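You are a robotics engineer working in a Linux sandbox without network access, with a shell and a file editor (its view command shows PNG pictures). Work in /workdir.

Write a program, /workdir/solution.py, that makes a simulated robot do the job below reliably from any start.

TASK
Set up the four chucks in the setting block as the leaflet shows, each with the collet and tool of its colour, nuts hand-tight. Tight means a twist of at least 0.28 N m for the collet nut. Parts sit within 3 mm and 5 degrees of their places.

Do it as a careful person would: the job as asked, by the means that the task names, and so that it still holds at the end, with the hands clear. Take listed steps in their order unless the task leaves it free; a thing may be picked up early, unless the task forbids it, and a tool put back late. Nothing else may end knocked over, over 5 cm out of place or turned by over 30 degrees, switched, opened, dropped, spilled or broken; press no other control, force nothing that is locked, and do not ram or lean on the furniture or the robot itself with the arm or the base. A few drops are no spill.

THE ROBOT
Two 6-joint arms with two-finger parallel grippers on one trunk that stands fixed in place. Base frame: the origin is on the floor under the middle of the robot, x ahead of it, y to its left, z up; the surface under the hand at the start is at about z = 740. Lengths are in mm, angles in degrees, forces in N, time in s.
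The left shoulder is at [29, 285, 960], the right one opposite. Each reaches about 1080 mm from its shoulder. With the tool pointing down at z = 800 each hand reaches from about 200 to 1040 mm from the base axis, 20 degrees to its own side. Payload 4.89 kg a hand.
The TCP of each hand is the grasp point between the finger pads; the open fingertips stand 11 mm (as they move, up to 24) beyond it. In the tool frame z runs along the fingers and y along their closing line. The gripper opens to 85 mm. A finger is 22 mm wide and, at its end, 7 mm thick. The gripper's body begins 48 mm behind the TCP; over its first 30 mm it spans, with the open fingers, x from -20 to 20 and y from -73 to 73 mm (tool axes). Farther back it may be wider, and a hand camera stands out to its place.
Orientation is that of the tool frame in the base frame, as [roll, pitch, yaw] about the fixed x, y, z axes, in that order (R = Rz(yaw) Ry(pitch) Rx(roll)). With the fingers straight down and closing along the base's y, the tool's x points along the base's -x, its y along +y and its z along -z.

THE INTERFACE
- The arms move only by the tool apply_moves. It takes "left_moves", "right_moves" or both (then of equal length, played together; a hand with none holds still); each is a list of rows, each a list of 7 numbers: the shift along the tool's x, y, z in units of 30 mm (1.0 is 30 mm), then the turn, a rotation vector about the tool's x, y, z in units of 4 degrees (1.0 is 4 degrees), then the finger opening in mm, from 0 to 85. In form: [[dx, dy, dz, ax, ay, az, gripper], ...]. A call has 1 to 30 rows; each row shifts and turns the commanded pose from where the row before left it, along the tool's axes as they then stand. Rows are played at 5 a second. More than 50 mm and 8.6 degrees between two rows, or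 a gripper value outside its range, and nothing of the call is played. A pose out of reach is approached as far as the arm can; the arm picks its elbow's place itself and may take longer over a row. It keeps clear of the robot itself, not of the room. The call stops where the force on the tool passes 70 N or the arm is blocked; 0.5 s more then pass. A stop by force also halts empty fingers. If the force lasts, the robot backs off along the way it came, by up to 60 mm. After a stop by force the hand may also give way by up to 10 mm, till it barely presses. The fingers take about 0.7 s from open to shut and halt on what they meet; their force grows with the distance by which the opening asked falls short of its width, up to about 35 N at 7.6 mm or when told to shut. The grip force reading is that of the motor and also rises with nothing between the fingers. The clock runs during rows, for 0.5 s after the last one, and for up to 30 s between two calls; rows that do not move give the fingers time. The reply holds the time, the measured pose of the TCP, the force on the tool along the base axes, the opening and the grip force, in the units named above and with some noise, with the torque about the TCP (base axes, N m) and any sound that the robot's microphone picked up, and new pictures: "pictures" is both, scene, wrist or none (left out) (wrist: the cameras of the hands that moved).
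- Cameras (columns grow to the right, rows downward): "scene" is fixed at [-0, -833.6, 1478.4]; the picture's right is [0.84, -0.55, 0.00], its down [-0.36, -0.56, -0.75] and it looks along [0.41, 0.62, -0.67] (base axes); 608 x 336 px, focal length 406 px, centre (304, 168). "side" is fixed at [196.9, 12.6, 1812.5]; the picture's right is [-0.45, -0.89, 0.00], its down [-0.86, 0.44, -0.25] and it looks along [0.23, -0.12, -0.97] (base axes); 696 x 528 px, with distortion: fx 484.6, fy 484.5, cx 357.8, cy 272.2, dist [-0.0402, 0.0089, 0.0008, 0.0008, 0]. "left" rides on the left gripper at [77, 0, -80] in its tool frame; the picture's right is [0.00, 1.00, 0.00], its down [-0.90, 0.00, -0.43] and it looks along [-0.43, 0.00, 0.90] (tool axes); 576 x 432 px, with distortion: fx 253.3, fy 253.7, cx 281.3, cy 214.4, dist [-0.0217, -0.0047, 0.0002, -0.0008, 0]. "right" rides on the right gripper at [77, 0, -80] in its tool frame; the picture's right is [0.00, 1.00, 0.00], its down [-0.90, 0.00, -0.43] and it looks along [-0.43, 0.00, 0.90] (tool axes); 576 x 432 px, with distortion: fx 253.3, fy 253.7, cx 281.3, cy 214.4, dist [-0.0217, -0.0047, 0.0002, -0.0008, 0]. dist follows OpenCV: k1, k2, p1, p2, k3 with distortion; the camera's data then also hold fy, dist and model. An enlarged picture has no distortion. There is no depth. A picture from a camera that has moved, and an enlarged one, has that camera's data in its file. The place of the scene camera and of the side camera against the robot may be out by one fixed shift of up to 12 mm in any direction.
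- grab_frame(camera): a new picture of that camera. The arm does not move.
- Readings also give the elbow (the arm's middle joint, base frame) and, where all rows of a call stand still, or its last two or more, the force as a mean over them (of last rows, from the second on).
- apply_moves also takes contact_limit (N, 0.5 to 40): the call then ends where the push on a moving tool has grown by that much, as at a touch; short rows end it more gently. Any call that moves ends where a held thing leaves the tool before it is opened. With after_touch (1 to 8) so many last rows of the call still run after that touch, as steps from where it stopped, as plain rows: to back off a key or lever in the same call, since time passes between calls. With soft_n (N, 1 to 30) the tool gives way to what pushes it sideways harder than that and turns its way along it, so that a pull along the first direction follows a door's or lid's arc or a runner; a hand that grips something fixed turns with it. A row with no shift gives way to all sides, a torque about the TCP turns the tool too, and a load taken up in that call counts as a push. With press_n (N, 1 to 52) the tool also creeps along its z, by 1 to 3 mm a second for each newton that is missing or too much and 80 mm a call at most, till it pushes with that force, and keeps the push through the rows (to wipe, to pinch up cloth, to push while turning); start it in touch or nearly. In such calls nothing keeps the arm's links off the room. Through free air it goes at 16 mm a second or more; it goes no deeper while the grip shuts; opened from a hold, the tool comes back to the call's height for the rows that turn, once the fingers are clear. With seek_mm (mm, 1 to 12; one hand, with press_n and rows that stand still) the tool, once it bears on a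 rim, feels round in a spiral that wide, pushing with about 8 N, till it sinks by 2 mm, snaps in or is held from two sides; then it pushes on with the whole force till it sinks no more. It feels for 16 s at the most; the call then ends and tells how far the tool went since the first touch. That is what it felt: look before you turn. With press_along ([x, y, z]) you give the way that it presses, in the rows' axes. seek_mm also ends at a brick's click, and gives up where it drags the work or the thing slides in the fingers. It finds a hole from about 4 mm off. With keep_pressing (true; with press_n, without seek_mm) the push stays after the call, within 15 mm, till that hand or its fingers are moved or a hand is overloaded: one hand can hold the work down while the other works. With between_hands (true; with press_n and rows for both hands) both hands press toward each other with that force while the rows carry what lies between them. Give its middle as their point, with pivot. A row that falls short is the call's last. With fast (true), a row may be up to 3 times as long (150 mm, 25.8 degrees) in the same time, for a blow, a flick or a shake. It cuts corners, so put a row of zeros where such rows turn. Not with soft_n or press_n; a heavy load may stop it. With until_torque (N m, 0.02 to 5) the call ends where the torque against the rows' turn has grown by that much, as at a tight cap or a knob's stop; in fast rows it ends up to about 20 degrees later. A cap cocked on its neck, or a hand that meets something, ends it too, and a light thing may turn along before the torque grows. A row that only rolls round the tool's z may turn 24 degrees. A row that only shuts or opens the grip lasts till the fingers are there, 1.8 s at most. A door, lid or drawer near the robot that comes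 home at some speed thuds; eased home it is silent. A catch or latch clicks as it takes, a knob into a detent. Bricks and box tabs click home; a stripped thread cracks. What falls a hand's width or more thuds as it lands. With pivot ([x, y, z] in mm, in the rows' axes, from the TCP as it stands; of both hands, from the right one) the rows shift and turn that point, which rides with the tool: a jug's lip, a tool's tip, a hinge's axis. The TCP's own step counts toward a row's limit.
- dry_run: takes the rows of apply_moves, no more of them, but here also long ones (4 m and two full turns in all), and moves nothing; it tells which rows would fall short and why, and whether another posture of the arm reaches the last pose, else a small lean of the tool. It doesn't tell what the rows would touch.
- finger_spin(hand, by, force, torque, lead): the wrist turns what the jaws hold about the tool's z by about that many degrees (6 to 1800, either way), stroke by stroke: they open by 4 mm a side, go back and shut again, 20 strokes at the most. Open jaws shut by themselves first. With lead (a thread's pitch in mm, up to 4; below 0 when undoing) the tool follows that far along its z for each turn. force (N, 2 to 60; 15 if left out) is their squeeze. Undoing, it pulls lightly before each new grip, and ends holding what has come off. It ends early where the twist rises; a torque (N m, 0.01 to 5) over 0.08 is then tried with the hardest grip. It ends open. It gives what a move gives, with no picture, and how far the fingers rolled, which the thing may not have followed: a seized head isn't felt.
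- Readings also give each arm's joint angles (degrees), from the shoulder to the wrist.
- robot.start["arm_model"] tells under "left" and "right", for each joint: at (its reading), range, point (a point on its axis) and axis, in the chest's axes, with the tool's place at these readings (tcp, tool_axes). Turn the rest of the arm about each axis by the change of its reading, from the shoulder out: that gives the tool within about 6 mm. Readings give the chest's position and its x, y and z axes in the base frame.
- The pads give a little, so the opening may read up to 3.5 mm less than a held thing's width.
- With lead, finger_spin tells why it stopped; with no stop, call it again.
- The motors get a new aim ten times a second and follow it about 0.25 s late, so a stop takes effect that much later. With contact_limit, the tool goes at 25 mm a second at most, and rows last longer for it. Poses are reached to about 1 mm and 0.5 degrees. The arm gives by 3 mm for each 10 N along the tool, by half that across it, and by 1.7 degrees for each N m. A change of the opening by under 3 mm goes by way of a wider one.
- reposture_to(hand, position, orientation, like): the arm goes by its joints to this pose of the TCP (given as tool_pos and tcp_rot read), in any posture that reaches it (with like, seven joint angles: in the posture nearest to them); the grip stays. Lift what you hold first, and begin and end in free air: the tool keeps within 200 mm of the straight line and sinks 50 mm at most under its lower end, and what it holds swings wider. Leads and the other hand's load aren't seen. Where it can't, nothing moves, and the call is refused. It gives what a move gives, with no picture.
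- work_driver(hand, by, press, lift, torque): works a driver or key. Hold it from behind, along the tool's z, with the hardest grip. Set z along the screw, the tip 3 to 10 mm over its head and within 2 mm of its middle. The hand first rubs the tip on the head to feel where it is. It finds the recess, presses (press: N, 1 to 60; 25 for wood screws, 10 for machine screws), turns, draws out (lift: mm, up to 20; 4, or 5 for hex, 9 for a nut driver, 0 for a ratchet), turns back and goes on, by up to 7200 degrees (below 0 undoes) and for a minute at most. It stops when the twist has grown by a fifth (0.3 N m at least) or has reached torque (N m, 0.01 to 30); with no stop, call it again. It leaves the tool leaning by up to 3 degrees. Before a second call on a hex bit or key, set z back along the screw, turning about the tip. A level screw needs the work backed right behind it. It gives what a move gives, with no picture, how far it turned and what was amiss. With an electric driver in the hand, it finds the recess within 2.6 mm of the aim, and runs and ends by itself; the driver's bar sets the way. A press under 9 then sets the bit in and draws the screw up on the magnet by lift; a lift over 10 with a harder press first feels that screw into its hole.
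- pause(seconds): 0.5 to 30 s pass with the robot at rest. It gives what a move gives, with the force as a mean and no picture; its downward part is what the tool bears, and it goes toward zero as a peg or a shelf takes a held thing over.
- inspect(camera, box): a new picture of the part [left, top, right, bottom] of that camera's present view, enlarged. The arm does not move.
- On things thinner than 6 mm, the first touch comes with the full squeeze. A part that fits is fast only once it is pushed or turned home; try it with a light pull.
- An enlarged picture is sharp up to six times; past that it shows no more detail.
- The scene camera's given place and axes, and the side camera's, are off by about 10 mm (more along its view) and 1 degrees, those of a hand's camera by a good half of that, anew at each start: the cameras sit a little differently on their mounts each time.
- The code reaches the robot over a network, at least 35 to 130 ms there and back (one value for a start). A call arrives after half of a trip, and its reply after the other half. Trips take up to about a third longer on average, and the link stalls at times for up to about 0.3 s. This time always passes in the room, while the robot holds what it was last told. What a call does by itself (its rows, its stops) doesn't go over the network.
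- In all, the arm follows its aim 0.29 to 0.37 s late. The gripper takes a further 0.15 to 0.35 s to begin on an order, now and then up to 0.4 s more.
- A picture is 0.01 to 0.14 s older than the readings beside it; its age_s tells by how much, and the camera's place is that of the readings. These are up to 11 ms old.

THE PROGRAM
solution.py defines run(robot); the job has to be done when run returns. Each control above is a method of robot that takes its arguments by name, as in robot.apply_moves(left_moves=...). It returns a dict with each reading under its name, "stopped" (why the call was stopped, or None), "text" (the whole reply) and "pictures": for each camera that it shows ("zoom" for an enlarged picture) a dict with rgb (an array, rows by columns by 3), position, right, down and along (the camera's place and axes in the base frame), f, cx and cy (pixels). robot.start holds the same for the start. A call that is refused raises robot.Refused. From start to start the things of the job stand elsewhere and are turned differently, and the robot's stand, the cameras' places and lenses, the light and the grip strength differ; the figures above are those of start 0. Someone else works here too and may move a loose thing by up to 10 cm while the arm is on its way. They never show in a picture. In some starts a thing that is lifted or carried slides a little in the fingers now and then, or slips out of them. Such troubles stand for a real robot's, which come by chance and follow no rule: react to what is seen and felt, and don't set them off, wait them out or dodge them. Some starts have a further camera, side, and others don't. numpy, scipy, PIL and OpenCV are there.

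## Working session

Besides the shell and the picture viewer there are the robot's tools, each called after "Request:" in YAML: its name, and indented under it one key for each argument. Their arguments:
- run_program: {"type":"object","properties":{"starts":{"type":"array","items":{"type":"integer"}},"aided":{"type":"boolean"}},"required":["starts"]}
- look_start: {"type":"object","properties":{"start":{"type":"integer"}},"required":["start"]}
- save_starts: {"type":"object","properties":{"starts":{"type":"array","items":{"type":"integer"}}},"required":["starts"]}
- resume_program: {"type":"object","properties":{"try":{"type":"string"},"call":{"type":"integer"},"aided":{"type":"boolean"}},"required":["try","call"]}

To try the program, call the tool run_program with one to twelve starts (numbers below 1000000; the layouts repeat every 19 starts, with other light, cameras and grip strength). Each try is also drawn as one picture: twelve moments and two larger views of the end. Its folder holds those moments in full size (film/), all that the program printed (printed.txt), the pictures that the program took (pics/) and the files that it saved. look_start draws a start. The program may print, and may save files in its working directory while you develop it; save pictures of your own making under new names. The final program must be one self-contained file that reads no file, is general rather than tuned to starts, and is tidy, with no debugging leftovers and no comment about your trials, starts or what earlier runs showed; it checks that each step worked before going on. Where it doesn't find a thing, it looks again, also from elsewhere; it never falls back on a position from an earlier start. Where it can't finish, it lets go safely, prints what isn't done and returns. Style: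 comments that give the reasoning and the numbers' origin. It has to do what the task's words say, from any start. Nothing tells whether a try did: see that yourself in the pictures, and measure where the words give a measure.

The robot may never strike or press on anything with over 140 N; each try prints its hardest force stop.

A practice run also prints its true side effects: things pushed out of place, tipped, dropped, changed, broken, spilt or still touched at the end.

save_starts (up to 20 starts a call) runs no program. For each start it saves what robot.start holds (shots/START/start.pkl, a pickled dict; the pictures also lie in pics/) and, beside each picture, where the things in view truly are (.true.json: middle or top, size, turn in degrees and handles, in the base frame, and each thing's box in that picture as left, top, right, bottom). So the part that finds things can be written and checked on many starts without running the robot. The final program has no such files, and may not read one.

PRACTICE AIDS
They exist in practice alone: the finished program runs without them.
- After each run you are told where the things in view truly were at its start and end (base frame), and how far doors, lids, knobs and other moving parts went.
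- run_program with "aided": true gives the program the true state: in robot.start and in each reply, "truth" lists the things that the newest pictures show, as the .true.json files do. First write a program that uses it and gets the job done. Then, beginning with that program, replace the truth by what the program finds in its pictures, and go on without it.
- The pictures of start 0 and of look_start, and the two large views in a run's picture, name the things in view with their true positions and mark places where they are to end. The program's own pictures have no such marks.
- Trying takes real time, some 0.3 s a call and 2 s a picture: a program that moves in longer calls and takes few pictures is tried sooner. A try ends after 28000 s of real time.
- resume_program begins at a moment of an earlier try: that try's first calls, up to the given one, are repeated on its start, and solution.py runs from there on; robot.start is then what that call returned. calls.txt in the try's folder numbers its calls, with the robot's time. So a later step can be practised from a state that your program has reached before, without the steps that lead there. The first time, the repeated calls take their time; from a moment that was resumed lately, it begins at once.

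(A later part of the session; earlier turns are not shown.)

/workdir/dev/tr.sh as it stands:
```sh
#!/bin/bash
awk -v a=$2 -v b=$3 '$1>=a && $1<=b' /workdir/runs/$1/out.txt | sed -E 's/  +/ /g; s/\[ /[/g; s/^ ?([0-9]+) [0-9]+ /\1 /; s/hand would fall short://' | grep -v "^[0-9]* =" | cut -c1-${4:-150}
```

Request:
run_program:
  starts: [247,248,249,250,251,252,253,254,255,256,257,258]

```text
start 247: the program ran to its end; ended at 1874 s after 1295 calls; force stops 0; side effects: none; picture: runs/019_start247/film.png
truly, at the start (base frame, mm): red-ringed chuck middle [418.0, 207.0, 797.0], turned -162.0 degrees; red collet middle [566.0, -613.0, 757.0], turned -141.0 degrees; red-collared touch stylus middle [490.0, -558.0, 788.0], turned -90.0 degrees; yellow-ringed chuck middle [336.0, -86.0, 797.0], turned 100.0 degrees; yellow collet middle [424.0, -606.0, 757.0], turned -65.0 degrees; yellow-collared twist drill middle [490.0, -516.0, 793.0], turned -90.0 degrees; green-ringed chuck middle [462.0, -82.0, 760.0], turned -89.0 degrees; green collet middle [321.0, -152.0, 751.0], turned -88.0 degrees; green-collared reamer middle [490.0, -432.0, 791.0], turned -90.0 degrees; blue-ringed chuck middle [379.0, -163.0, 760.0], turned -65.0 degrees; blue collet middle [337.0, -295.0, 757.0], turned -77.0 degrees; blue-collared countersink middle [499.0, -354.0, 780.0], turned 18.0 degrees; collet nut middle [585.0, 151.0, 752.0], turned -78.0 degrees; collet nut middle [491.0, -272.0, 752.0], turned -174.0 degrees; collet nut middle [588.0, 29.0, 752.0], turned 103.0 degrees; collet nut middle [470.0, -206.0, 752.0], turned -82.0 degrees
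truly, at the end (base frame, mm): red-ringed chuck middle [580.0, -104.0, 803.0], turned 89.0 degrees; red collet middle [580.0, -104.0, 854.0], turned -96.0 degrees; red-collared touch stylus middle [580.0, -104.0, 882.0], turned 0.0 degrees; yellow-ringed chuck middle [580.0, -181.0, 803.0], turned 89.0 degrees; yellow collet middle [580.0, -180.0, 854.0], turned 43.0 degrees; yellow-collared twist drill middle [580.0, -180.0, 887.0], turned 129.0 degrees; green-ringed chuck middle [580.0, -260.0, 803.0], turned -89.0 degrees; green collet middle [580.0, -260.0, 854.0], turned 126.0 degrees; green-collared reamer middle [580.0, -259.0, 885.0], turned -73.0 degrees; blue-ringed chuck middle [580.0, -337.0, 803.0], turned 89.0 degrees; blue collet middle [580.0, -336.0, 854.0], turned -43.0 degrees; blue-collared countersink middle [580.0, -336.0, 877.0], turned 45.0 degrees; collet nut middle [580.0, -337.0, 863.0], turned 84.0 degrees; collet nut middle [580.0, -260.0, 863.0], turned -10.0 degrees; collet nut middle [580.0, -104.0, 863.0], turned -113.0 degrees; collet nut middle [580.0, -181.0, 863.0], turned 125.0 degrees
T4: dev drop of blue chuck
T3: dev drop of green collet
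T2: dev drop of yellow tool
T4: dev drop of blue tool
T1 (red): done
T2 (yellow): done
T3 (green): done
T4 (blue): done

start 248: the program ran to its end; ended at 2513 s after 1860 calls; force stops 0; side effects: none; picture: runs/019_start248/film.png
truly, at the start (base frame, mm): red-ringed chuck middle [425.0, 322.0, 797.0], turned 106.0 degrees; red collet middle [479.0, -281.0, 757.0], turned -10.0 degrees; red-collared touch stylus middle [390.0, -408.0, 788.0], turned -90.0 degrees; yellow-ringed chuck middle [387.0, -138.0, 797.0], turned -13.0 degrees; yellow collet middle [287.0, -127.0, 757.0], turned 166.0 degrees; yellow-collared twist drill middle [390.0, -366.0, 793.0], turned -90.0 degrees; green-ringed chuck middle [292.0, 341.0, 797.0], turned 112.0 degrees; green collet middle [228.0, -361.0, 757.0], turned 0.0 degrees; green-collared reamer middle [390.0, -282.0, 791.0], turned -90.0 degrees; blue-ringed chuck middle [361.0, -38.0, 797.0], turned -33.0 degrees; blue collet middle [404.0, -220.0, 757.0], turned 11.0 degrees; blue-collared countersink middle [452.0, -347.0, 780.0], turned 179.0 degrees; collet nut middle [285.0, -42.0, 752.0], turned 97.0 degrees; collet nut middle [361.0, 79.0, 752.0], turned -56.0 degrees; collet nut middle [339.0, -221.0, 752.0], turned -150.0 degrees; collet nut middle [530.0, -341.0, 752.0], turned 97.0 degrees
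truly, at the end (base frame, mm): red-ringed chuck middle [480.0, 47.0, 803.0], turned -90.0 degrees; red collet middle [481.0, 46.0, 854.0], turned -25.0 degrees; red-collared touch stylus middle [481.0, 46.0, 882.0], turned -1.0 degrees; yellow-ringed chuck middle [480.0, -32.0, 803.0], turned -91.0 degrees; yellow collet middle [480.0, -32.0, 854.0], turned -175.0 degrees; yellow-collared twist drill middle [480.0, -32.0, 887.0], turned 9.0 degrees; green-ringed chuck middle [480.0, -109.0, 803.0], turned 89.0 degrees; green collet middle [479.0, -109.0, 854.0], turned 36.0 degrees; green-collared reamer middle [479.0, -109.0, 885.0], turned 149.0 degrees; blue-ringed chuck middle [480.0, -187.0, 803.0], turned 90.0 degrees; blue collet middle [480.0, -187.0, 854.0], turned -151.0 degrees; blue-collared countersink middle [480.0, -187.0, 877.0], turned 72.0 degrees; collet nut middle [480.0, -32.0, 863.0], turned -102.0 degrees; collet nut middle [480.0, 47.0, 863.0], turned 60.0 degrees; collet nut middle [480.0, -109.0, 863.0], turned 28.0 degrees; collet nut middle [480.0, -187.0, 863.0], turned -65.0 degrees
T4: dev drop of blue chuck
T4: something is in the way of the blue chuck
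T4: the left arm was stopped on its way
T2: dev drop of yellow collet
T4: something is in the way of the blue collet
T2: dev drop of yellow tool
T4: dev drop of blue tool
T1 (red): done
T2 (yellow): done
T3 (green): done
T4 (blue): done

start 249: the program ran to its end; ended at 2381 s after 1696 calls; force stops 0; side effects: none; picture: runs/019_start249/film.png
truly, at the start (base frame, mm): red-ringed chuck middle [304.0, 235.0, 797.0], turned 10.0 degrees; red collet middle [288.0, -217.0, 757.0], turned 69.0 degrees; red-collared touch stylus middle [440.0, -408.0, 788.0], turned -90.0 degrees; yellow-ringed chuck middle [325.0, 30.0, 797.0], turned 178.0 degrees; yellow collet middle [311.0, -135.0, 757.0], turned -23.0 degrees; yellow-collared twist drill middle [440.0, -366.0, 793.0], turned -90.0 degrees; green-ringed chuck middle [467.0, 75.0, 760.0], turned -171.0 degrees; green collet middle [308.0, -463.0, 757.0], turned -135.0 degrees; green-collared reamer middle [440.0, -282.0, 791.0], turned -90.0 degrees; blue-ringed chuck middle [440.0, -114.0, 763.0], turned 33.0 degrees; blue collet middle [579.0, -363.0, 757.0], turned 118.0 degrees; blue-collared countersink middle [452.0, -40.0, 780.0], turned 71.0 degrees; collet nut middle [424.0, 22.0, 752.0], turned -65.0 degrees; collet nut middle [567.0, 215.0, 752.0], turned 162.0 degrees; collet nut middle [366.0, -120.0, 752.0], turned -88.0 degrees; collet nut middle [435.0, -211.0, 752.0], turned -133.0 degrees
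truly, at the end (base frame, mm): red-ringed chuck middle [530.0, 47.0, 803.0], turned -89.0 degrees; red collet middle [530.0, 47.0, 854.0], turned 86.0 degrees; red-collared touch stylus middle [530.0, 47.0, 882.0], turned 1.0 degrees; yellow-ringed chuck middle [530.0, -31.0, 803.0], turned 90.0 degrees; yellow collet middle [531.0, -31.0, 854.0], turned -8.0 degrees; yellow-collared twist drill middle [531.0, -32.0, 887.0], turned -82.0 degrees; green-ringed chuck middle [530.0, -110.0, 803.0], turned -90.0 degrees; green collet middle [531.0, -110.0, 854.0], turned -106.0 degrees; green-collared reamer middle [531.0, -110.0, 885.0], turned 29.0 degrees; blue-ringed chuck middle [530.0, -188.0, 803.0], turned -90.0 degrees; blue collet middle [531.0, -188.0, 854.0], turned 148.0 degrees; blue-collared countersink middle [531.0, -188.0, 877.0], turned 78.0 degrees; collet nut middle [530.0, -31.0, 863.0], turned 49.0 degrees; collet nut middle [530.0, 47.0, 863.0], turned -65.0 degrees; collet nut middle [530.0, -188.0, 863.0], turned 63.0 degrees; collet nut middle [530.0, -110.0, 863.0], turned 87.0 degrees
T3: dev drop of green chuck
T3: dev drop of green collet
T3: dev drop of green tool
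T3: the fingers did not close on the green tool
T4: dev drop of blue tool
T1 (red): done
T2 (yellow): done
T3 (green): done
T4 (blue): done

start 250: the program ran to its end; ended at 3034 s after 2612 calls; force stops 0; side effects: none; picture: runs/019_start250/film.png
truly, at the start (base frame, mm): red-ringed chuck middle [422.0, -208.0, 797.0], turned -76.0 degrees; red collet middle [240.0, -325.0, 757.0], turned 56.0 degrees; red-collared touch stylus middle [390.0, -558.0, 788.0], turned -90.0 degrees; yellow-ringed chuck middle [337.0, -151.0, 760.0], turned -24.0 degrees; yellow collet middle [348.0, -607.0, 757.0], turned 118.0 degrees; yellow-collared twist drill middle [390.0, -516.0, 793.0], turned -90.0 degrees; green-ringed chuck middle [246.0, 114.0, 797.0], turned -73.0 degrees; green collet middle [249.0, -512.0, 757.0], turned -75.0 degrees; green-collared reamer middle [390.0, -432.0, 791.0], turned -90.0 degrees; blue-ringed chuck middle [389.0, -71.0, 760.0], turned 97.0 degrees; blue collet middle [428.0, -635.0, 757.0], turned 47.0 degrees; blue-collared countersink middle [231.0, -395.0, 780.0], turned -11.0 degrees; collet nut middle [529.0, 171.0, 752.0], turned 107.0 degrees; collet nut middle [327.0, -258.0, 752.0], turned -140.0 degrees; collet nut middle [362.0, -349.0, 752.0], turned -176.0 degrees; collet nut middle [255.0, -171.0, 752.0], turned -148.0 degrees
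truly, at the end (base frame, mm): red-ringed chuck middle [480.0, -103.0, 803.0], turned -89.0 degrees; red collet middle [480.0, -103.0, 854.0], turned 66.0 degrees; red-collared touch stylus middle [390.0, -558.0, 788.0], turned -90.0 degrees; yellow-ringed chuck middle [480.0, -182.0, 803.0], turned 90.0 degrees; yellow collet middle [481.0, -181.0, 854.0], turned -152.0 degrees; yellow-collared twist drill middle [390.0, -516.0, 793.0], turned -90.0 degrees; green-ringed chuck middle [480.0, -259.0, 803.0], turned 91.0 degrees; green collet middle [480.0, -259.0, 854.0], turned -32.0 degrees; green-collared reamer middle [480.0, -259.0, 885.0], turned -56.0 degrees; blue-ringed chuck middle [480.0, -338.0, 803.0], turned 90.0 degrees; blue collet middle [479.0, -338.0, 854.0], turned 72.0 degrees; blue-collared countersink middle [231.0, -395.0, 780.0], turned -11.0 degrees; collet nut middle [529.0, 171.0, 752.0], turned 107.0 degrees; collet nut middle [423.0, -68.0, 752.0], turned -109.0 degrees; collet nut middle [480.0, -259.0, 863.0], turned 1.0 degrees; collet nut middle [255.0, -171.0, 752.0], turned -148.0 degrees
T4: dev drop of blue chuck
T1: dev drop of nut
T1: the nut lies out of the fingers' reach
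T2: the nut lies out of the fingers' reach
T2: the nut lies out of the fingers' reach
T4: the nut lies out of the fingers' reach
T4: the nut lies out of the fingers' reach
T1: the nut lies out of the fingers' reach
T1: the nut lies out of the fingers' reach
T2: the nut lies out of the fingers' reach
T2: the nut lies out of the fingers' reach
T4: the nut lies out of the fingers' reach
T4: the nut lies out of the fingers' reach
T1: the nut lies out of the fingers' reach
T1: the nut lies out of the fingers' reach
T2: the nut lies out of the fingers' reach
T2: the nut lies out of the fingers' reach
T4: the nut lies out of the fingers' reach
T4: the nut lies out of the fingers' reach
T1: the nut lies out of the fingers' reach
T1: the nut lies out of the fingers' reach
T2: the nut lies out of the fingers' reach
T2: the nut lies out of the fingers' reach
T4: the nut lies out of the fingers' reach
T4: the nut lies out of the fingers' reach
T1: the nut lies out of the fingers' reach
T2: the nut lies out of the fingers' reach
T4: the nut lies out of the fingers' reach
T3: dev drop of green tool
T1 (red): not done: nut, tool, tightening
T2 (yellow): not done: nut, tool, tightening
T3 (green): done
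T4 (blue): not done: nut, tool, tightening

start 251: the program ran to its end; ended at 4006 s after 2985 calls; force stops 0; side effects: none; picture: runs/019_start251/film.png
truly, at the start (base frame, mm): red-ringed chuck middle [562.0, 214.0, 797.0], turned 126.0 degrees; red collet middle [420.0, -327.0, 757.0], turned -12.0 degrees; red-collared touch stylus middle [440.0, -508.0, 788.0], turned -90.0 degrees; yellow-ringed chuck middle [295.0, 53.0, 797.0], turned 122.0 degrees; yellow collet middle [506.0, -425.0, 757.0], turned -13.0 degrees; yellow-collared twist drill middle [440.0, -466.0, 793.0], turned -90.0 degrees; green-ringed chuck middle [573.0, 51.0, 797.0], turned 67.0 degrees; green collet middle [273.0, -284.0, 757.0], turned 150.0 degrees; green-collared reamer middle [440.0, -382.0, 791.0], turned -90.0 degrees; blue-ringed chuck middle [345.0, -26.0, 760.0], turned 9.0 degrees; blue collet middle [452.0, -243.0, 757.0], turned -170.0 degrees; blue-collared countersink middle [443.0, -175.0, 780.0], turned 128.0 degrees; collet nut middle [339.0, -98.0, 752.0], turned 20.0 degrees; collet nut middle [375.0, -182.0, 752.0], turned 57.0 degrees; collet nut middle [296.0, -207.0, 752.0], turned -132.0 degrees; collet nut middle [425.0, -95.0, 752.0], turned -168.0 degrees
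truly, at the end (base frame, mm): red-ringed chuck middle [530.0, -53.0, 803.0], turned 91.0 degrees; red collet middle [530.0, -53.0, 854.0], turned 80.0 degrees; red-collared touch stylus middle [530.0, -54.0, 882.0], turned 158.0 degrees; yellow-ringed chuck middle [530.0, -132.0, 803.0], turned 91.0 degrees; yellow collet middle [530.0, -132.0, 854.0], turned 74.0 degrees; yellow-collared twist drill middle [530.0, -132.0, 887.0], turned 157.0 degrees; green-ringed chuck middle [530.0, -209.0, 803.0], turned -89.0 degrees; green collet middle [530.0, -209.0, 854.0], turned 175.0 degrees; green-collared reamer middle [530.0, -209.0, 885.0], turned -58.0 degrees; blue-ringed chuck middle [530.0, -287.0, 803.0], turned 89.0 degrees; blue collet middle [410.0, -262.0, 757.0], turned -23.0 degrees; blue-collared countersink middle [443.0, -175.0, 780.0], turned 128.0 degrees; collet nut middle [530.0, -209.0, 863.0], turned 176.0 degrees; collet nut middle [530.0, -132.0, 863.0], turned -122.0 degrees; collet nut middle [296.0, -207.0, 752.0], turned -132.0 degrees; collet nut middle [530.0, -53.0, 863.0], turned -6.0 degrees
T4: dev drop of blue chuck
T2: the yellow collet slipped out of the fingers
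T3: the green collet slipped out of the fingers
T3: the fingers did not close on the green collet
T4: dev drop of blue collet
T4: the blue collet is nowhere to be seen
T4: the blue collet is nowhere to be seen
T4: the blue collet is nowhere to be seen
T4: the blue collet is nowhere to be seen
T4: the blue collet is nowhere to be seen
T1: dev drop of red tool
T2: dev drop of yellow tool
T2: something is in the way of the yellow tool
T2: something is in the way of the yellow tool
T1 (red): done
T2 (yellow): done
T3 (green): done
T4 (blue): not done: collet, nut, tool, tightening

start 252: the program ran to its end; ended at 2165 s after 1604 calls; force stops 0; side effects: none; picture: runs/019_start252/film.png
truly, at the start (base frame, mm): red-ringed chuck middle [533.0, 105.0, 797.0], turned 14.0 degrees; red collet middle [319.0, -274.0, 757.0], turned -112.0 degrees; red-collared touch stylus middle [390.0, -508.0, 788.0], turned -90.0 degrees; yellow-ringed chuck middle [453.0, 273.0, 797.0], turned -152.0 degrees; yellow collet middle [226.0, -309.0, 757.0], turned 83.0 degrees; yellow-collared twist drill middle [390.0, -466.0, 793.0], turned -90.0 degrees; green-ringed chuck middle [367.0, -137.0, 760.0], turned -90.0 degrees; green collet middle [298.0, -577.0, 757.0], turned 39.0 degrees; green-collared reamer middle [390.0, -382.0, 791.0], turned -90.0 degrees; blue-ringed chuck middle [267.0, -208.0, 797.0], turned -34.0 degrees; blue collet middle [519.0, -381.0, 757.0], turned -79.0 degrees; blue-collared countersink middle [593.0, -548.0, 780.0], turned -15.0 degrees; collet nut middle [319.0, -66.0, 752.0], turned 39.0 degrees; collet nut middle [390.0, -277.0, 752.0], turned 56.0 degrees; collet nut middle [395.0, -46.0, 752.0], turned 167.0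 degrees; collet nut middle [260.0, 17.0, 752.0], turned -116.0 degrees
truly, at the end (base frame, mm): red-ringed chuck middle [480.0, -53.0, 803.0], turned -91.0 degrees; red collet middle [480.0, -53.0, 854.0], turned -102.0 degrees; red-collared touch stylus middle [480.0, -52.0, 882.0], turned -2.0 degrees; yellow-ringed chuck middle [480.0, -132.0, 803.0], turned 89.0 degrees; yellow collet middle [480.0, -132.0, 854.0], turned 102.0 degrees; yellow-collared twist drill middle [480.0, -132.0, 887.0], turned -144.0 degrees; green-ringed chuck middle [480.0, -209.0, 803.0], turned -90.0 degrees; green collet middle [480.0, -209.0, 854.0], turned 127.0 degrees; green-collared reamer middle [480.0, -209.0, 885.0], turned -3.0 degrees; blue-ringed chuck middle [480.0, -287.0, 803.0], turned -91.0 degrees; blue collet middle [480.0, -287.0, 854.0], turned -51.0 degrees; blue-collared countersink middle [480.0, -287.0, 877.0], turned 66.0 degrees; collet nut middle [480.0, -132.0, 863.0], turned -161.0 degrees; collet nut middle [480.0, -209.0, 863.0], turned 121.0 degrees; collet nut middle [480.0, -53.0, 863.0], turned -5.0 degrees; collet nut middle [480.0, -287.0, 863.0], turned 44.0 degrees
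T3: dev drop of green chuck
T3: the green chuck cannot be brought to its socket in this grip
T1: the red collet is no longer where it was
T3: dev drop of green collet
T4: dev drop of blue tool
T3: dev drop of green tool
T1 (red): done
T2 (yellow): done
T3 (green): done
T4 (blue): done

start 253: the program ran to its end; ended at 2230 s after 1536 calls; force stops 0; side effects: none; picture: runs/019_start253/film.png
truly, at the start (base frame, mm): red-ringed chuck middle [411.0, -134.0, 797.0], turned -34.0 degrees; red collet middle [352.0, -425.0, 757.0], turned 12.0 degrees; red-collared touch stylus middle [490.0, -558.0, 788.0], turned -90.0 degrees; yellow-ringed chuck middle [395.0, 175.0, 797.0], turned 22.0 degrees; yellow collet middle [339.0, -377.0, 757.0], turned -102.0 degrees; yellow-collared twist drill middle [490.0, -516.0, 793.0], turned -90.0 degrees; green-ringed chuck middle [513.0, -249.0, 797.0], turned -73.0 degrees; green collet middle [336.0, -234.0, 757.0], turned -6.0 degrees; green-collared reamer middle [490.0, -432.0, 791.0], turned -90.0 degrees; blue-ringed chuck middle [555.0, 211.0, 797.0], turned 134.0 degrees; blue collet middle [686.0, -533.0, 757.0], turned -178.0 degrees; blue-collared countersink middle [503.0, -188.0, 780.0], turned -11.0 degrees; collet nut middle [354.0, 34.0, 752.0], turned -1.0 degrees; collet nut middle [719.0, 84.0, 752.0], turned -11.0 degrees; collet nut middle [613.0, -20.0, 752.0], turned 100.0 degrees; collet nut middle [454.0, -346.0, 752.0], turned 84.0 degrees
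truly, at the end (base frame, mm): red-ringed chuck middle [580.0, -103.0, 803.0], turned -91.0 degrees; red collet middle [579.0, -103.0, 854.0], turned 68.0 degrees; red-collared touch stylus middle [579.0, -103.0, 882.0], turned -15.0 degrees; yellow-ringed chuck middle [580.0, -181.0, 803.0], turned 90.0 degrees; yellow collet middle [579.0, -181.0, 854.0], turned -21.0 degrees; yellow-collared twist drill middle [579.0, -181.0, 887.0], turned -168.0 degrees; green-ringed chuck middle [580.0, -259.0, 803.0], turned -90.0 degrees; green collet middle [580.0, -259.0, 854.0], turned 25.0 degrees; green-collared reamer middle [579.0, -259.0, 885.0], turned -72.0 degrees; blue-ringed chuck middle [580.0, -338.0, 803.0], turned 91.0 degrees; blue collet middle [580.0, -338.0, 854.0], turned 136.0 degrees; blue-collared countersink middle [580.0, -338.0, 877.0], turned 39.0 degrees; collet nut middle [580.0, -259.0, 863.0], turned 161.0 degrees; collet nut middle [580.0, -338.0, 863.0], turned 134.0 degrees; collet nut middle [580.0, -103.0, 863.0], turned -114.0 degrees; collet nut middle [580.0, -181.0, 863.0], turned -102.0 degrees
T2: dev drop of yellow chuck
T2: the yellow chuck cannot be brought to its socket in this grip
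T2: dev drop of yellow collet
T2: dev drop of yellow tool
T4: dev drop of blue tool
T1 (red): done
T2 (yellow): done
T3 (green): done
T4 (blue): done

start 254: the program ran to its end; ended at 1550 s after 1101 calls; force stops 0; side effects: none; picture: runs/019_start254/film.png
truly, at the start (base frame, mm): red-ringed chuck middle [256.0, 114.0, 797.0], turned -79.0 degrees; red collet middle [470.0, -507.0, 757.0], turned 41.0 degrees; red-collared touch stylus middle [390.0, -458.0, 788.0], turned -90.0 degrees; yellow-ringed chuck middle [268.0, 226.0, 797.0], turned 55.0 degrees; yellow collet middle [423.0, -532.0, 757.0], turned 88.0 degrees; yellow-collared twist drill middle [390.0, -416.0, 793.0], turned -90.0 degrees; green-ringed chuck middle [336.0, 13.0, 797.0], turned 173.0 degrees; green collet middle [477.0, -340.0, 757.0], turned 88.0 degrees; green-collared reamer middle [390.0, -332.0, 791.0], turned -90.0 degrees; blue-ringed chuck middle [389.0, -162.0, 797.0], turned -171.0 degrees; blue collet middle [494.0, -405.0, 757.0], turned -126.0 degrees; blue-collared countersink middle [255.0, -438.0, 780.0], turned -160.0 degrees; collet nut middle [378.0, -73.0, 752.0], turned 58.0 degrees; collet nut middle [256.0, -50.0, 752.0], turned 19.0 degrees; collet nut middle [259.0, -205.0, 752.0], turned 148.0 degrees; collet nut middle [372.0, -243.0, 752.0], turned 19.0 degrees
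truly, at the end (base frame, mm): red-ringed chuck middle [480.0, -4.0, 803.0], turned -90.0 degrees; red collet middle [480.0, -4.0, 854.0], turned 84.0 degrees; red-collared touch stylus middle [480.0, -4.0, 882.0], turned -169.0 degrees; yellow-ringed chuck middle [480.0, -81.0, 803.0], turned -90.0 degrees; yellow collet middle [479.0, -81.0, 854.0], turned 153.0 degrees; yellow-collared twist drill middle [479.0, -80.0, 887.0], turned 117.0 degrees; green-ringed chuck middle [480.0, -159.0, 803.0], turned 90.0 degrees; green collet middle [480.0, -159.0, 854.0], turned 150.0 degrees; green-collared reamer middle [480.0, -159.0, 885.0], turned -4.0 degrees; blue-ringed chuck middle [480.0, -238.0, 803.0], turned 91.0 degrees; blue collet middle [480.0, -238.0, 854.0], turned -82.0 degrees; blue-collared countersink middle [480.0, -238.0, 877.0], turned -177.0 degrees; collet nut middle [480.0, -4.0, 863.0], turned -141.0 degrees; collet nut middle [480.0, -238.0, 863.0], turned -178.0 degrees; collet nut middle [480.0, -159.0, 863.0], turned -51.0 degrees; collet nut middle [480.0, -81.0, 863.0], turned -168.0 degrees
T4: dev drop of blue chuck
T1: dev drop of nut
T1: dev drop of red tool
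T4: dev drop of blue tool
T1 (red): done
T2 (yellow): done
T3 (green): done
T4 (blue): done

start 255: the program ran to its end; ended at 2612 s after 1855 calls; force stops 0; side effects: none; picture: runs/019_start255/film.png
truly, at the start (base frame, mm): red-ringed chuck middle [535.0, 136.0, 797.0], turned 45.0 degrees; red collet middle [379.0, -501.0, 757.0], turned 175.0 degrees; red-collared touch stylus middle [390.0, -458.0, 788.0], turned -90.0 degrees; yellow-ringed chuck middle [413.0, 253.0, 797.0], turned 129.0 degrees; yellow collet middle [320.0, -214.0, 757.0], turned -87.0 degrees; yellow-collared twist drill middle [390.0, -416.0, 793.0], turned -90.0 degrees; green-ringed chuck middle [356.0, 4.0, 797.0], turned 119.0 degrees; green collet middle [517.0, -331.0, 757.0], turned 134.0 degrees; green-collared reamer middle [390.0, -332.0, 791.0], turned -90.0 degrees; blue-ringed chuck middle [346.0, -78.0, 797.0], turned 180.0 degrees; blue collet middle [254.0, 18.0, 757.0], turned -170.0 degrees; blue-collared countersink middle [287.0, -517.0, 780.0], turned 48.0 degrees; collet nut middle [254.0, -134.0, 752.0], turned -154.0 degrees; collet nut middle [386.0, -233.0, 752.0], turned -165.0 degrees; collet nut middle [241.0, -416.0, 752.0], turned 161.0 degrees; collet nut middle [264.0, -221.0, 752.0], turned 154.0 degrees
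truly, at the end (base frame, mm): red-ringed chuck middle [480.0, -3.0, 803.0], turned -91.0 degrees; red collet middle [480.0, -3.0, 854.0], turned -74.0 degrees; red-collared touch stylus middle [481.0, -3.0, 882.0], turned -16.0 degrees; yellow-ringed chuck middle [480.0, -82.0, 803.0], turned 89.0 degrees; yellow collet middle [479.0, -82.0, 854.0], turned -43.0 degrees; yellow-collared twist drill middle [479.0, -82.0, 887.0], turned -87.0 degrees; green-ringed chuck middle [480.0, -159.0, 803.0], turned 90.0 degrees; green collet middle [480.0, -160.0, 854.0], turned 91.0 degrees; green-collared reamer middle [480.0, -160.0, 885.0], turned -131.0 degrees; blue-ringed chuck middle [480.0, -237.0, 803.0], turned -90.0 degrees; blue collet middle [480.0, -237.0, 854.0], turned 174.0 degrees; blue-collared countersink middle [480.0, -237.0, 877.0], turned 79.0 degrees; collet nut middle [480.0, -82.0, 863.0], turned 24.0 degrees; collet nut middle [480.0, -3.0, 863.0], turned 24.0 degrees; collet nut middle [480.0, -237.0, 863.0], turned 8.0 degrees; collet nut middle [480.0, -159.0, 863.0], turned -75.0 degrees
T2: dev drop of yellow chuck
T2: dev drop of yellow collet
T1: dev drop of red tool
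T2: dev drop of yellow tool
T2: the yellow tool slipped out of the fingers
T2: the yellow tool slipped out of the fingers
T2: the yellow tool slipped out of the fingers
T2: the yellow tool is nowhere to be seen
T1 (red): done
T2 (yellow): done
T3 (green): done
T4 (blue): done

start 256: the program ran to its end; ended at 2570 s after 1973 calls; force stops 0; side effects: none; picture: runs/019_start256/film.png
truly, at the start (base frame, mm): red-ringed chuck middle [503.0, 397.0, 797.0], turned 69.0 degrees; red collet middle [285.0, -319.0, 757.0], turned 11.0 degrees; red-collared touch stylus middle [440.0, -408.0, 788.0], turned -90.0 degrees; yellow-ringed chuck middle [321.0, -21.0, 797.0], turned -150.0 degrees; yellow collet middle [374.0, -93.0, 757.0], turned -99.0 degrees; yellow-collared twist drill middle [440.0, -366.0, 793.0], turned -90.0 degrees; green-ringed chuck middle [392.0, 334.0, 797.0], turned -67.0 degrees; green collet middle [523.0, -403.0, 757.0], turned -111.0 degrees; green-collared reamer middle [440.0, -282.0, 791.0], turned -90.0 degrees; blue-ringed chuck middle [443.0, -58.0, 797.0], turned 51.0 degrees; blue collet middle [516.0, -297.0, 757.0], turned -155.0 degrees; blue-collared countersink middle [603.0, -396.0, 780.0], turned 49.0 degrees; collet nut middle [628.0, 193.0, 752.0], turned -74.0 degrees; collet nut middle [299.0, -136.0, 752.0], turned -35.0 degrees; collet nut middle [361.0, 72.0, 752.0], turned -39.0 degrees; collet nut middle [430.0, -164.0, 752.0], turned -32.0 degrees
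truly, at the end (base frame, mm): red-ringed chuck middle [530.0, 46.0, 803.0], turned -89.0 degrees; red collet middle [530.0, 46.0, 854.0], turned 32.0 degrees; red-collared touch stylus middle [530.0, 46.0, 882.0], turned 16.0 degrees; yellow-ringed chuck middle [530.0, -32.0, 803.0], turned -89.0 degrees; yellow collet middle [530.0, -32.0, 854.0], turned -95.0 degrees; yellow-collared twist drill middle [530.0, -31.0, 887.0], turned -98.0 degrees; green-ringed chuck middle [530.0, -110.0, 803.0], turned 90.0 degrees; green collet middle [530.0, -110.0, 854.0], turned -112.0 degrees; green-collared reamer middle [574.0, -202.0, 748.0], turned -1.0 degrees; blue-ringed chuck middle [530.0, -187.0, 803.0], turned -90.0 degrees; blue collet middle [531.0, -187.0, 854.0], turned -96.0 degrees; blue-collared countersink middle [531.0, -187.0, 877.0], turned 80.0 degrees; collet nut middle [530.0, -187.0, 863.0], turned 58.0 degrees; collet nut middle [530.0, -110.0, 865.0], turned -34.0 degrees; collet nut middle [530.0, 46.0, 863.0], turned 140.0 degrees; collet nut middle [530.0, -32.0, 863.0], turned 144.0 degrees
T2: dev drop of yellow chuck
T2: the yellow chuck cannot be brought to its socket in this grip
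T1: dev drop of nut
T2: dev drop of yellow tool
T3: dev drop of green tool
T3: the green tool lies out of the fingers' reach
T3: the green tool lies out of the fingers' reach
T3: the green tool lies out of the fingers' reach
T3: the green tool lies out of the fingers' reach
T3: the green tool is not where it seemed to be
T3: the green tool lies out of the fingers' reach
T3: the green tool lies out of the fingers' reach
T3: the green tool lies out of the fingers' reach
T1 (red): done
T2 (yellow): done
T3 (green): not done: tool, tightening
T4 (blue): done

start 257: the program ran to its end; ended at 1986 s after 1314 calls; force stops 0; side effects: none; picture: runs/019_start257/film.png
truly, at the start (base frame, mm): red-ringed chuck middle [256.0, 206.0, 797.0], turned -102.0 degrees; red collet middle [284.0, -483.0, 757.0], turned -13.0 degrees; red-collared touch stylus middle [390.0, -458.0, 788.0], turned -90.0 degrees; yellow-ringed chuck middle [249.0, 135.0, 797.0], turned -119.0 degrees; yellow collet middle [582.0, -360.0, 757.0], turned -152.0 degrees; yellow-collared twist drill middle [390.0, -416.0, 793.0], turned -90.0 degrees; green-ringed chuck middle [313.0, -150.0, 797.0], turned -87.0 degrees; green collet middle [448.0, -459.0, 757.0], turned 178.0 degrees; green-collared reamer middle [390.0, -332.0, 791.0], turned -90.0 degrees; blue-ringed chuck middle [487.0, 54.0, 800.0], turned -121.0 degrees; blue collet middle [231.0, -153.0, 757.0], turned 1.0 degrees; blue-collared countersink middle [236.0, -311.0, 780.0], turned -53.0 degrees; collet nut middle [380.0, -22.0, 752.0], turned -93.0 degrees; collet nut middle [305.0, -215.0, 752.0], turned 163.0 degrees; collet nut middle [304.0, -44.0, 752.0], turned 51.0 degrees; collet nut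 middle [391.0, -230.0, 752.0], turned 100.0 degrees
truly, at the end (base frame, mm): red-ringed chuck middle [480.0, -3.0, 803.0], turned 89.0 degrees; red collet middle [480.0, -3.0, 854.0], turned -17.0 degrees; red-collared touch stylus middle [480.0, -3.0, 882.0], turned -157.0 degrees; yellow-ringed chuck middle [480.0, -81.0, 803.0], turned 90.0 degrees; yellow collet middle [479.0, -80.0, 854.0], turned -103.0 degrees; yellow-collared twist drill middle [480.0, -80.0, 887.0], turned -49.0 degrees; green-ringed chuck middle [480.0, -160.0, 803.0], turned 89.0 degrees; green collet middle [480.0, -159.0, 854.0], turned -165.0 degrees; green-collared reamer middle [480.0, -159.0, 885.0], turned -60.0 degrees; blue-ringed chuck middle [480.0, -237.0, 803.0], turned 90.0 degrees; blue collet middle [479.0, -237.0, 854.0], turned -1.0 degrees; blue-collared countersink middle [479.0, -237.0, 877.0], turned -21.0 degrees; collet nut middle [480.0, -3.0, 863.0], turned 67.0 degrees; collet nut middle [480.0, -160.0, 863.0], turned -50.0 degrees; collet nut middle [480.0, -237.0, 863.0], turned -145.0 degrees; collet nut middle [480.0, -81.0, 863.0], turned -71.0 degrees
T3: dev drop of green chuck
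T3: dev drop of green collet
T1: dev drop of red tool
T2: dev drop of yellow tool
T1 (red): done
T2 (yellow): done
T3 (green): done
T4 (blue): done

start 258: the program ran to its end; ended at 2922 s after 2231 calls; force stops 0; side effects: none; picture: runs/019_start258/film.png
truly, at the start (base frame, mm): red-ringed chuck middle [582.0, 311.0, 797.0], turned 116.0 degrees; red collet middle [500.0, -345.0, 757.0], turned -179.0 degrees; red-collared touch stylus middle [440.0, -358.0, 788.0], turned -90.0 degrees; yellow-ringed chuck middle [295.0, 268.0, 797.0], turned 126.0 degrees; yellow collet middle [523.0, -244.0, 757.0], turned 64.0 degrees; yellow-collared twist drill middle [440.0, -316.0, 793.0], turned -90.0 degrees; green-ringed chuck middle [466.0, 411.0, 797.0], turned 27.0 degrees; green collet middle [397.0, 20.0, 751.0], turned -22.0 degrees; green-collared reamer middle [440.0, -232.0, 791.0], turned -90.0 degrees; blue-ringed chuck middle [401.0, 63.0, 761.0], turned -31.0 degrees; blue collet middle [282.0, -292.0, 757.0], turned 16.0 degrees; blue-collared countersink middle [482.0, -150.0, 780.0], turned 29.0 degrees; collet nut middle [308.0, 97.0, 752.0], turned 136.0 degrees; collet nut middle [358.0, 18.0, 752.0], turned -81.0 degrees; collet nut middle [438.0, -45.0, 752.0], turned 159.0 degrees; collet nut middle [408.0, -129.0, 752.0], turned -22.0 degrees
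truly, at the end (base frame, mm): red-ringed chuck middle [530.0, 97.0, 803.0], turned 91.0 degrees; red collet middle [531.0, 97.0, 854.0], turned -144.0 degrees; red-collared touch stylus middle [531.0, 97.0, 882.0], turned -19.0 degrees; yellow-ringed chuck middle [530.0, 19.0, 803.0], turned -91.0 degrees; yellow collet middle [530.0, 19.0, 854.0], turned 139.0 degrees; yellow-collared twist drill middle [530.0, 19.0, 887.0], turned 16.0 degrees; green-ringed chuck middle [530.0, -59.0, 803.0], turned -91.0 degrees; green collet middle [530.0, -59.0, 854.0], turned 14.0 degrees; green-collared reamer middle [530.0, -59.0, 885.0], turned -76.0 degrees; blue-ringed chuck middle [530.0, -137.0, 803.0], turned -91.0 degrees; blue collet middle [530.0, -137.0, 854.0], turned 45.0 degrees; blue-collared countersink middle [484.0, -125.0, 749.0], turned 0.0 degrees; collet nut middle [530.0, -137.0, 865.0], turned 135.0 degrees; collet nut middle [530.0, -59.0, 863.0], turned 110.0 degrees; collet nut middle [530.0, 97.0, 863.0], turned -30.0 degrees; collet nut middle [530.0, 19.0, 863.0], turned 140.0 degrees
T2: dev drop of yellow chuck
T3: the green chuck slipped out of the fingers
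T4: the blue chuck slipped out of the fingers
T1: the red collet slipped out of the fingers
T1: dev drop of nut
T2: dev drop of yellow tool
T1 (red): done
T2 (yellow): done
T3 (green): done
T4 (blue): not done: tool, tightening
```

```bash
cd /workdir; grep -h END runs/019_*/out.txt | tr '\n' ' '; F='take_stock|DROP|drag |roll |reach_down|!! [rhb]|put_down'; echo; echo == 250; dev/tr.sh 019_start250 0 1000 200 | grep -E "$F" | grep -A5 "DROP <nut"; echo == 251;  dev/tr.sh 019_start251 0 3000 170 | grep -E "$F|examine" | grep "blue collet"| head -40; echo == 256; dev/tr.sh 019_start256 0 3000 170 | grep -E "$F" | grep "green tool" | head -8; echo == 258; dev/tr.sh 019_start258 0 3000 170 | grep -E "$F" | grep -v "drag " | grep "blue tool" | grep -v take_stock | head -24
```

```text
1295 1874  END cpu 208 wall 2882 1860 2513  END cpu 372 wall 3922 1696 2381  END cpu 284 wall 3734 2612 3034  END cpu 714 wall 4976 2985 4006  END cpu 713 wall 5855 1604 2165  END cpu 265 wall 3427 1536 2230  END cpu 266 wall 3307 1101 1550  END cpu 141 wall 2493 1855 2612  END cpu 296 wall 4025 1973 2570  END cpu 342 wall 4122 1314 1986  END cpu 190 wall 3012 2231 2922  END cpu 383 wall 4563 
== 250
500 DROP <nut [450.3 -103.2 884.2] t0.2@-103> 5 11
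502 !! hover Trouble('dev drop of nut')
502 !! bring Trouble('dev drop of nut')
576 take_stock [32] -> None 8: cpu13
576 !! bring Trouble("the nut lies out of the fingers' reach")
648 take_stock [32] -> None 8: cpu13
== 251
700 reach_down <blue collet [451.3 -242.5 740.4] t0.3@75> Plan(right [448. -244.2 786.9] l15@-151 y30 o40)
707 DROP <blue collet [528.9 -288.1 879. ] t0.2@-13> 5 9
709 !! hover Trouble('dev drop of blue collet')
709 !! bring Trouble('dev drop of blue collet')
783 examine <blue collet [516.5 -311.9 863.1] l87@-116 y123>
792 examine <blue collet [506.9 -295.3 817.2] l9@-45 y-108>
801 examine <blue collet [650.2 -235. 768. ] t26.3@61>
810 !! bring Trouble('the blue collet is nowhere to be seen')
882 examine <blue collet [541. -311.5 866.1] l80@-65 y-132>
891 examine <blue collet [643.1 -238.9 806.3] l50@-137 y90>
900 examine <blue collet [502.3 -296.5 775.2] t37.1@94>
930 !! bring Trouble('the blue collet is nowhere to be seen')
1002 examine <blue collet [399.7 -183.5 773.5] l1@-84 y-120>
1011 take_stock [32] -> None 9: <blue collet [397.3 -182.8 772.9] l7@166 y-120> cpu20
1011 examine <blue collet [397.3 -182.8 772.9] l7@166 y-120>
1025 reach_down <blue collet [400.5 -184. 773.2] l0@-179 y180> Plan(left [397.2 -183.1 768.2] l30@165 y165 o40)
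1112 examine <blue collet [544.8 -298.6 839. ] t49.9@142>
1121 examine <blue collet [505.8 -296.1 812.3] l40@-84 y-165>
1130 !! bring Trouble('the blue collet is nowhere to be seen')
1202 examine <blue collet [527.7 -259.8 864.6] l80@94 y-171>
1211 examine <blue collet [649.1 -235.3 767.8] t31.5@48>
1220 examine <blue collet [522.3 -282.9 799.9] l66@-1 y-6>
1229 !! bring Trouble('the blue collet is nowhere to be seen')
1301 examine <blue collet [533.3 -294.4 883.6] l19@-68 y-127>
1310 examine <blue collet [419.4 -256.1 722.8] t8.8@-105>
1319 take_stock [32] -> None 9: <blue collet [418.9 -259.7 773.1] l0@152 y0> cpu23
1319 examine <blue collet [418.9 -259.7 773.1] l0@152 y0>
1356 reach_down <blue collet [419. -259.9 773.2] l0@143 y0> Plan(right [419. -263.5 768.2] l30@-91 y-90 o40)
1439 examine <blue collet [512.3 -307.5 852. ] t78.3@50>
1448 examine <blue collet [686.6 -216.2 800.7] l77@-3 y-7>
1457 examine <blue collet [522.6 -291.7 803.8] l73@-1 y-0>
1466 !! bring Trouble('the blue collet is nowhere to be seen')
1538 examine <blue collet [535.2 -311.5 860.9] t79.0@102>
1547 examine <blue collet [419.6 -260.7 772.9] l1@-118 y120>
1556 take_stock [32] -> None 9: <blue collet [420.1 -260.5 773.2] l0@146 y120> cpu22
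1556 examine <blue collet [420.1 -260.5 773.2] l0@146 y120>
1593 reach_down <blue collet [420.3 -260.4 773.1] l0@131 y120> Plan(right [420.4 -264. 768.1] l30@-90 y-90 o40)
1677 examine <blue collet [515.8 -310.2 856.4] t86.9@61>
1686 examine <blue collet [506.4 -282.1 814.5] l31@80 y150>
1695 examine <blue collet [630.5 -211.4 792.5] l79@153 y-52>
== 256
1029 reach_down <green tool [440.2 -282.1 743. ] t0.2@-139> Plan(right [440. -282.3 809.4] l0@-139 y-0 o30)
1036 DROP <green tool [529.1 -110.5 896. ] t0.2@-68> 12 13
1038 !! hover Trouble('dev drop of green tool')
1038 !! bring Trouble('dev drop of green tool')
1139 take_stock [32] -> None 3: <yellow tool [441.2 -32.5 744.5] t88.2@108> <green tool [504.1 -166.8 780.3] t88.8@92> cpu25
1214 drag <green tool [504. -166.8 779.5] t88.2@91>
1214 roll <green tool [504. -166.8 779.5] t88.2@91>
1214 !! bring Trouble("the green tool lies out of the fingers' reach")
== 258
1332 roll <blue tool [484.1 -158.7 746.1] t86.6@95>
1335 reach_down <blue tool [483.7 -158.6 746.1] t86.6@95> Plan(right [461.9 -86.3 782.6] l40@-175 y5 o1)
1422 roll <blue tool [482.4 -160.6 745.9] t86.4@94>
1425 reach_down <blue tool [481.6 -160.4 745.9] t86.3@94> Plan(right [460.4 -87.9 782.8] l40@-176 y4 o1)
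1513 roll <blue tool [482.4 -161.5 745.7] t86.5@92>
1516 reach_down <blue tool [481.9 -161.5 745.8] t86.5@92> Plan(right [463.3 -88.3 782.4] l40@-178 y2 o1)
1603 roll <blue tool [483.4 -162.3 745.6] t86.2@93>
1606 reach_down <blue tool [483.1 -162.4 745.7] t86.2@93> Plan(right [464. -89.4 782.7] l40@-177 y3 o1)
1693 roll <blue tool [482.3 -164.2 745.8] t86.3@90>
1696 reach_down <blue tool [481.5 -164. 745.9] t86.3@90> Plan(right [465.5 -90.2 782.8] l40@-180 y0 o1)
1783 roll <blue tool [483. -164.5 745.4] t86.0@90>
1786 reach_down <blue tool [482.5 -164.5 745.5] t86.0@90> Plan(right [463.1 -107.8 778.8] l40@-180 y0 o1)
1873 roll <blue tool [482.7 -164.5 745.4] t86.1@90>
1876 reach_down <blue tool [482.6 -164.6 745.6] t86.1@90> Plan(right [463.4 -107.8 778.8] l40@-180 y0 o1)
1965 roll <blue tool [482.5 -164.5 745.4] t85.9@90>
1968 reach_down <blue tool [482.4 -164.3 745.5] t85.9@90> Plan(right [466.4 -107.5 781.7] l40@-180 y0 o1)
2056 roll <blue tool [482.7 -164.6 745.6] t86.4@89>
2059 reach_down <blue tool [482.1 -164.3 745.7] t86.3@89> Plan(right [463.8 -107.2 778.7] l40@179 y-1 o1)
```

```bash
cd /workdir && cat dev/calls.py; python3 dev/calls.py 019_start258 1336 1345; python3 dev/calls.py 019_start258 1787 1796;  python3 dev/calls.py 017_start233 85 92; dev/tr.sh 019_start258 0 1340 220 | grep -E "blue tool" | head -12
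```

```text
import sys; sys.path.insert(0,'/workdir/dev')
from logs import *
d=sys.argv[1]; a,b=int(sys.argv[2]),int(sys.argv[3])
np.set_printoptions(precision=1,suppress=True)
for n,name,kw,o in load('/workdir/runs/'+d):
    if a<=n<=b and name=='apply_moves':
        h='left' if 'left_moves' in kw else 'right'; rows=np.array(kw[h+'_moves'])
        opt={k:v for k,v in kw.items() if 'moves' not in k}
        print(n,'t%.1f'%o['t'],h[0],len(rows),rows[:,:3].sum(0)*30,rows[:,3:6].sum(0)*4,int(rows[-1,6]),*opt.values(),'->',np.array(o[h+'_tool_pos']),'y%.0f'%(o[h+'_tcp_rot'][2]%360-180),'F',np.array(o[h+'_force']),'Mz',o[h+'_moment'][2],'o',o[h+'_opening'],o[h+'_grasp_force'],(o['stopped'] or '')[:60], o.get('heard',''))
1336 t1865.9 r 4 [ 0.   0.3 -0. ] [ 0.1 -0.   0.2] 1 -> [462.4 -86.7 837.9] y5 F [0.2 0.  0.7] Mz -0.01 o 0.0 18.9  
1337 t1868.6 r 10 [31.2 -0.1 37.1] [0. 0. 0.] 1 5 -> [462.2 -86.6 788.4] y5 F [ 0.1  0.2 -0.6] Mz -0.01 o 0.0 18.4  
1338 t1869.6 r 1 [ 2.3 -0.   2.8] [0. 0. 0.] 1 5 -> [461.4 -85.5 785.3] y5 F [0.2 0.1 0.1] Mz -0.03 o 0.0 18.0  
1339 t1870.8 r 2 [ 1.6 -0.   1.9] [0. 0. 0.] 1 4 -> [461.6 -86.4 783.1] y5 F [-0.6 -0.8  1.8] Mz 0.0 o 0.0 18.2  
1340 t1875.3 r 19 [ 30.   -0.1 -10.9] [0. 0. 0.] 1 4 -> [442.4 -87.2 765.2] y4 F [ 4.5  2.1 10. ] Mz 0.02 o 0.0 18.1  
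1341 t1877.1 r 5 [-45.6   0.3 -53.1] [0. 0. 0.] 1 -> [441.5 -88.6 830.8] y5 F [ 0.1  1.1 -0.8] Mz -0.02 o 0.0 18.2  
1343 t1879.2 r 6 [-107.9  -49.  -132.1] [ 2.  30.7  4.4] 85 -> [ 476.9 -135.7  998.5] y-0 F [ 1.1 -0.1  0.3] Mz 0.01 o 85.1 0.1  
1787 t2363.1 r 4 [ 0.5 -0.1 -0.5] [-0.2 -0.1 -0.2] 1 -> [ 463.  -108.5  836.9] y0 F [0.2 0.2 0.7] Mz -0.03 o 0.0 18.2  
1788 t2365.9 r 10 [30.5 -0.  36.4] [0. 0. 0.] 1 5 -> [ 463.1 -108.3  789.6] y0 F [-0.4  0.1  0.4] Mz 0.03 o 0.0 18.4  
1789 t2367.0 r 2 [ 5.6 -0.   6.7] [0. 0. 0.] 1 5 -> [ 462.1 -108.1  780.6] y0 F [-0.6  0.1  0.3] Mz 0.02 o 0.0 18.2  
1790 t2368.2 r 2 [ 1.1 -0.   1.3] [0. 0. 0.] 1 4 -> [ 462.3 -108.   778.7] y0 F [-0.2 -0.7  0.4] Mz 0.01 o 0.0 18.3  
1791 t2372.2 r 16 [22.5  0.1 -8.2] [0. 0. 0.] 1 4 -> [ 448.4 -108.3  765.3] y-0 F [ 4.4 -0.4  8.2] Mz 0.02 o 0.0 18.0  
1792 t2373.9 r 5 [-50.3   0.2 -59. ] [0. 0. 0.] 1 -> [ 446.  -107.7  840.4] y0 F [-0.8  0.5 -0.5] Mz 0.01 o 0.0 18.5  
1794 t2376.0 r 6 [-101.   -29.2 -125. ] [ 0.  30.5  0.1] 85 -> [ 477.1 -137.1  998.5] y0 F [-0.1 -0.3  0.4] Mz -0.01 o 84.9 0.0  
85 t1952.6 r 4 [ 0.3  0.1 -0.1] [-0.  -0.  -0.2] 1 -> [417.3 -57.  843.3] y-5 F [-0.3  0.6 -0.9] Mz -0.01 o 0.0 21.3  
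86 t1956.0 r 13 [21.3  0.  58.6] [0. 0. 0.] 1 5 -> [418.8 -56.5 781. ] y-6 F [-0.3  0.7 -0.1] Mz 0.03 o 0.0 21.4  
87 t1957.2 r 2 [3.  0.  8.1] [0. 0. 0.] 1 5 -> [418.8 -56.3 771.7] y-5 F [ 0.   0.2 -0.4] Mz 0.0 o 0.0 21.1  
88 t1958.2 r 1 [0.5 0.  1.3] [0. 0. 0.] 1 4 -> [419.1 -56.5 770.9] y-6 F [ 0.3  0.7 -0.9] Mz -0.01 o 0.0 21.4  
89 t1961.5 r 13 [16.5  0.  -2.9] [0. 0. 0.] 1 4 -> [403.3 -55.3 766.3] y-6 F [-0.4 -2.6  5.5] Mz -0.05 o 0.0 21.6  
90 t1963.3 r 5 [-28.8   0.  -78.8] [0. 0. 0.] 1 -> [402.9 -55.3 849.2] y-6 F [ 0.1 -0.2 -1.6] Mz 0.04 o 0.0 20.9  
92 t1965.5 r 6 [ -63.1    3.3 -138.8] [-1.3 10.4 -5.3] 85 -> [425.4 -52.8 999.8] y0 F [0.1 0.3 0.1] Mz 0.01 o 85.2 0.0  
668 take_stock [32] -> None 12: <red collet [471.2 -156.8 749.1] t83.0@162> <green collet [395.9 36.5 749.5] t83.7@-90> <blue tool [488. -157.4 746.2] t83.9@99> cpu17
842 take_stock [32] -> None 9: <green collet [395.8 36.6 749.9] t84.4@-90> <blue tool [482.1 -65.4 753.6] l86@88 y-92> cpu11
996 take_stock [32] -> None 7: <blue tool [489.5 -156.4 742.1] t82.5@100> cpu11
1259 take_stock [32] -> None 3: <yellow tool [434.2 -24.4 745.9] t89.1@98> <blue tool [489.7 -156.7 743.3] t81.8@100> cpu4
1323 bring 3 blue tool
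1323 examine <blue tool [489.7 -156.7 743.3] t81.8@100>
1332 fit blue tool ([484.2 -158.7 745.9] t86.4@95, 0.92)
1332 orient blue tool [481.5 -111.1 749.9] (, , ) -> (0.80, [484.1 -158.7 746.2] t86.7@95) 
1332 fit blue tool ([484.1 -158.7 746.1] t86.6@95, 0.93)
1332 make_room <blue tool [484.1 -158.7 746.1] t86.6@95> [24]
1332 drag <blue tool [484.1 -158.7 746.1] t86.6@95>
1332 roll <blue tool [484.1 -158.7 746.1] t86.6@95>
```

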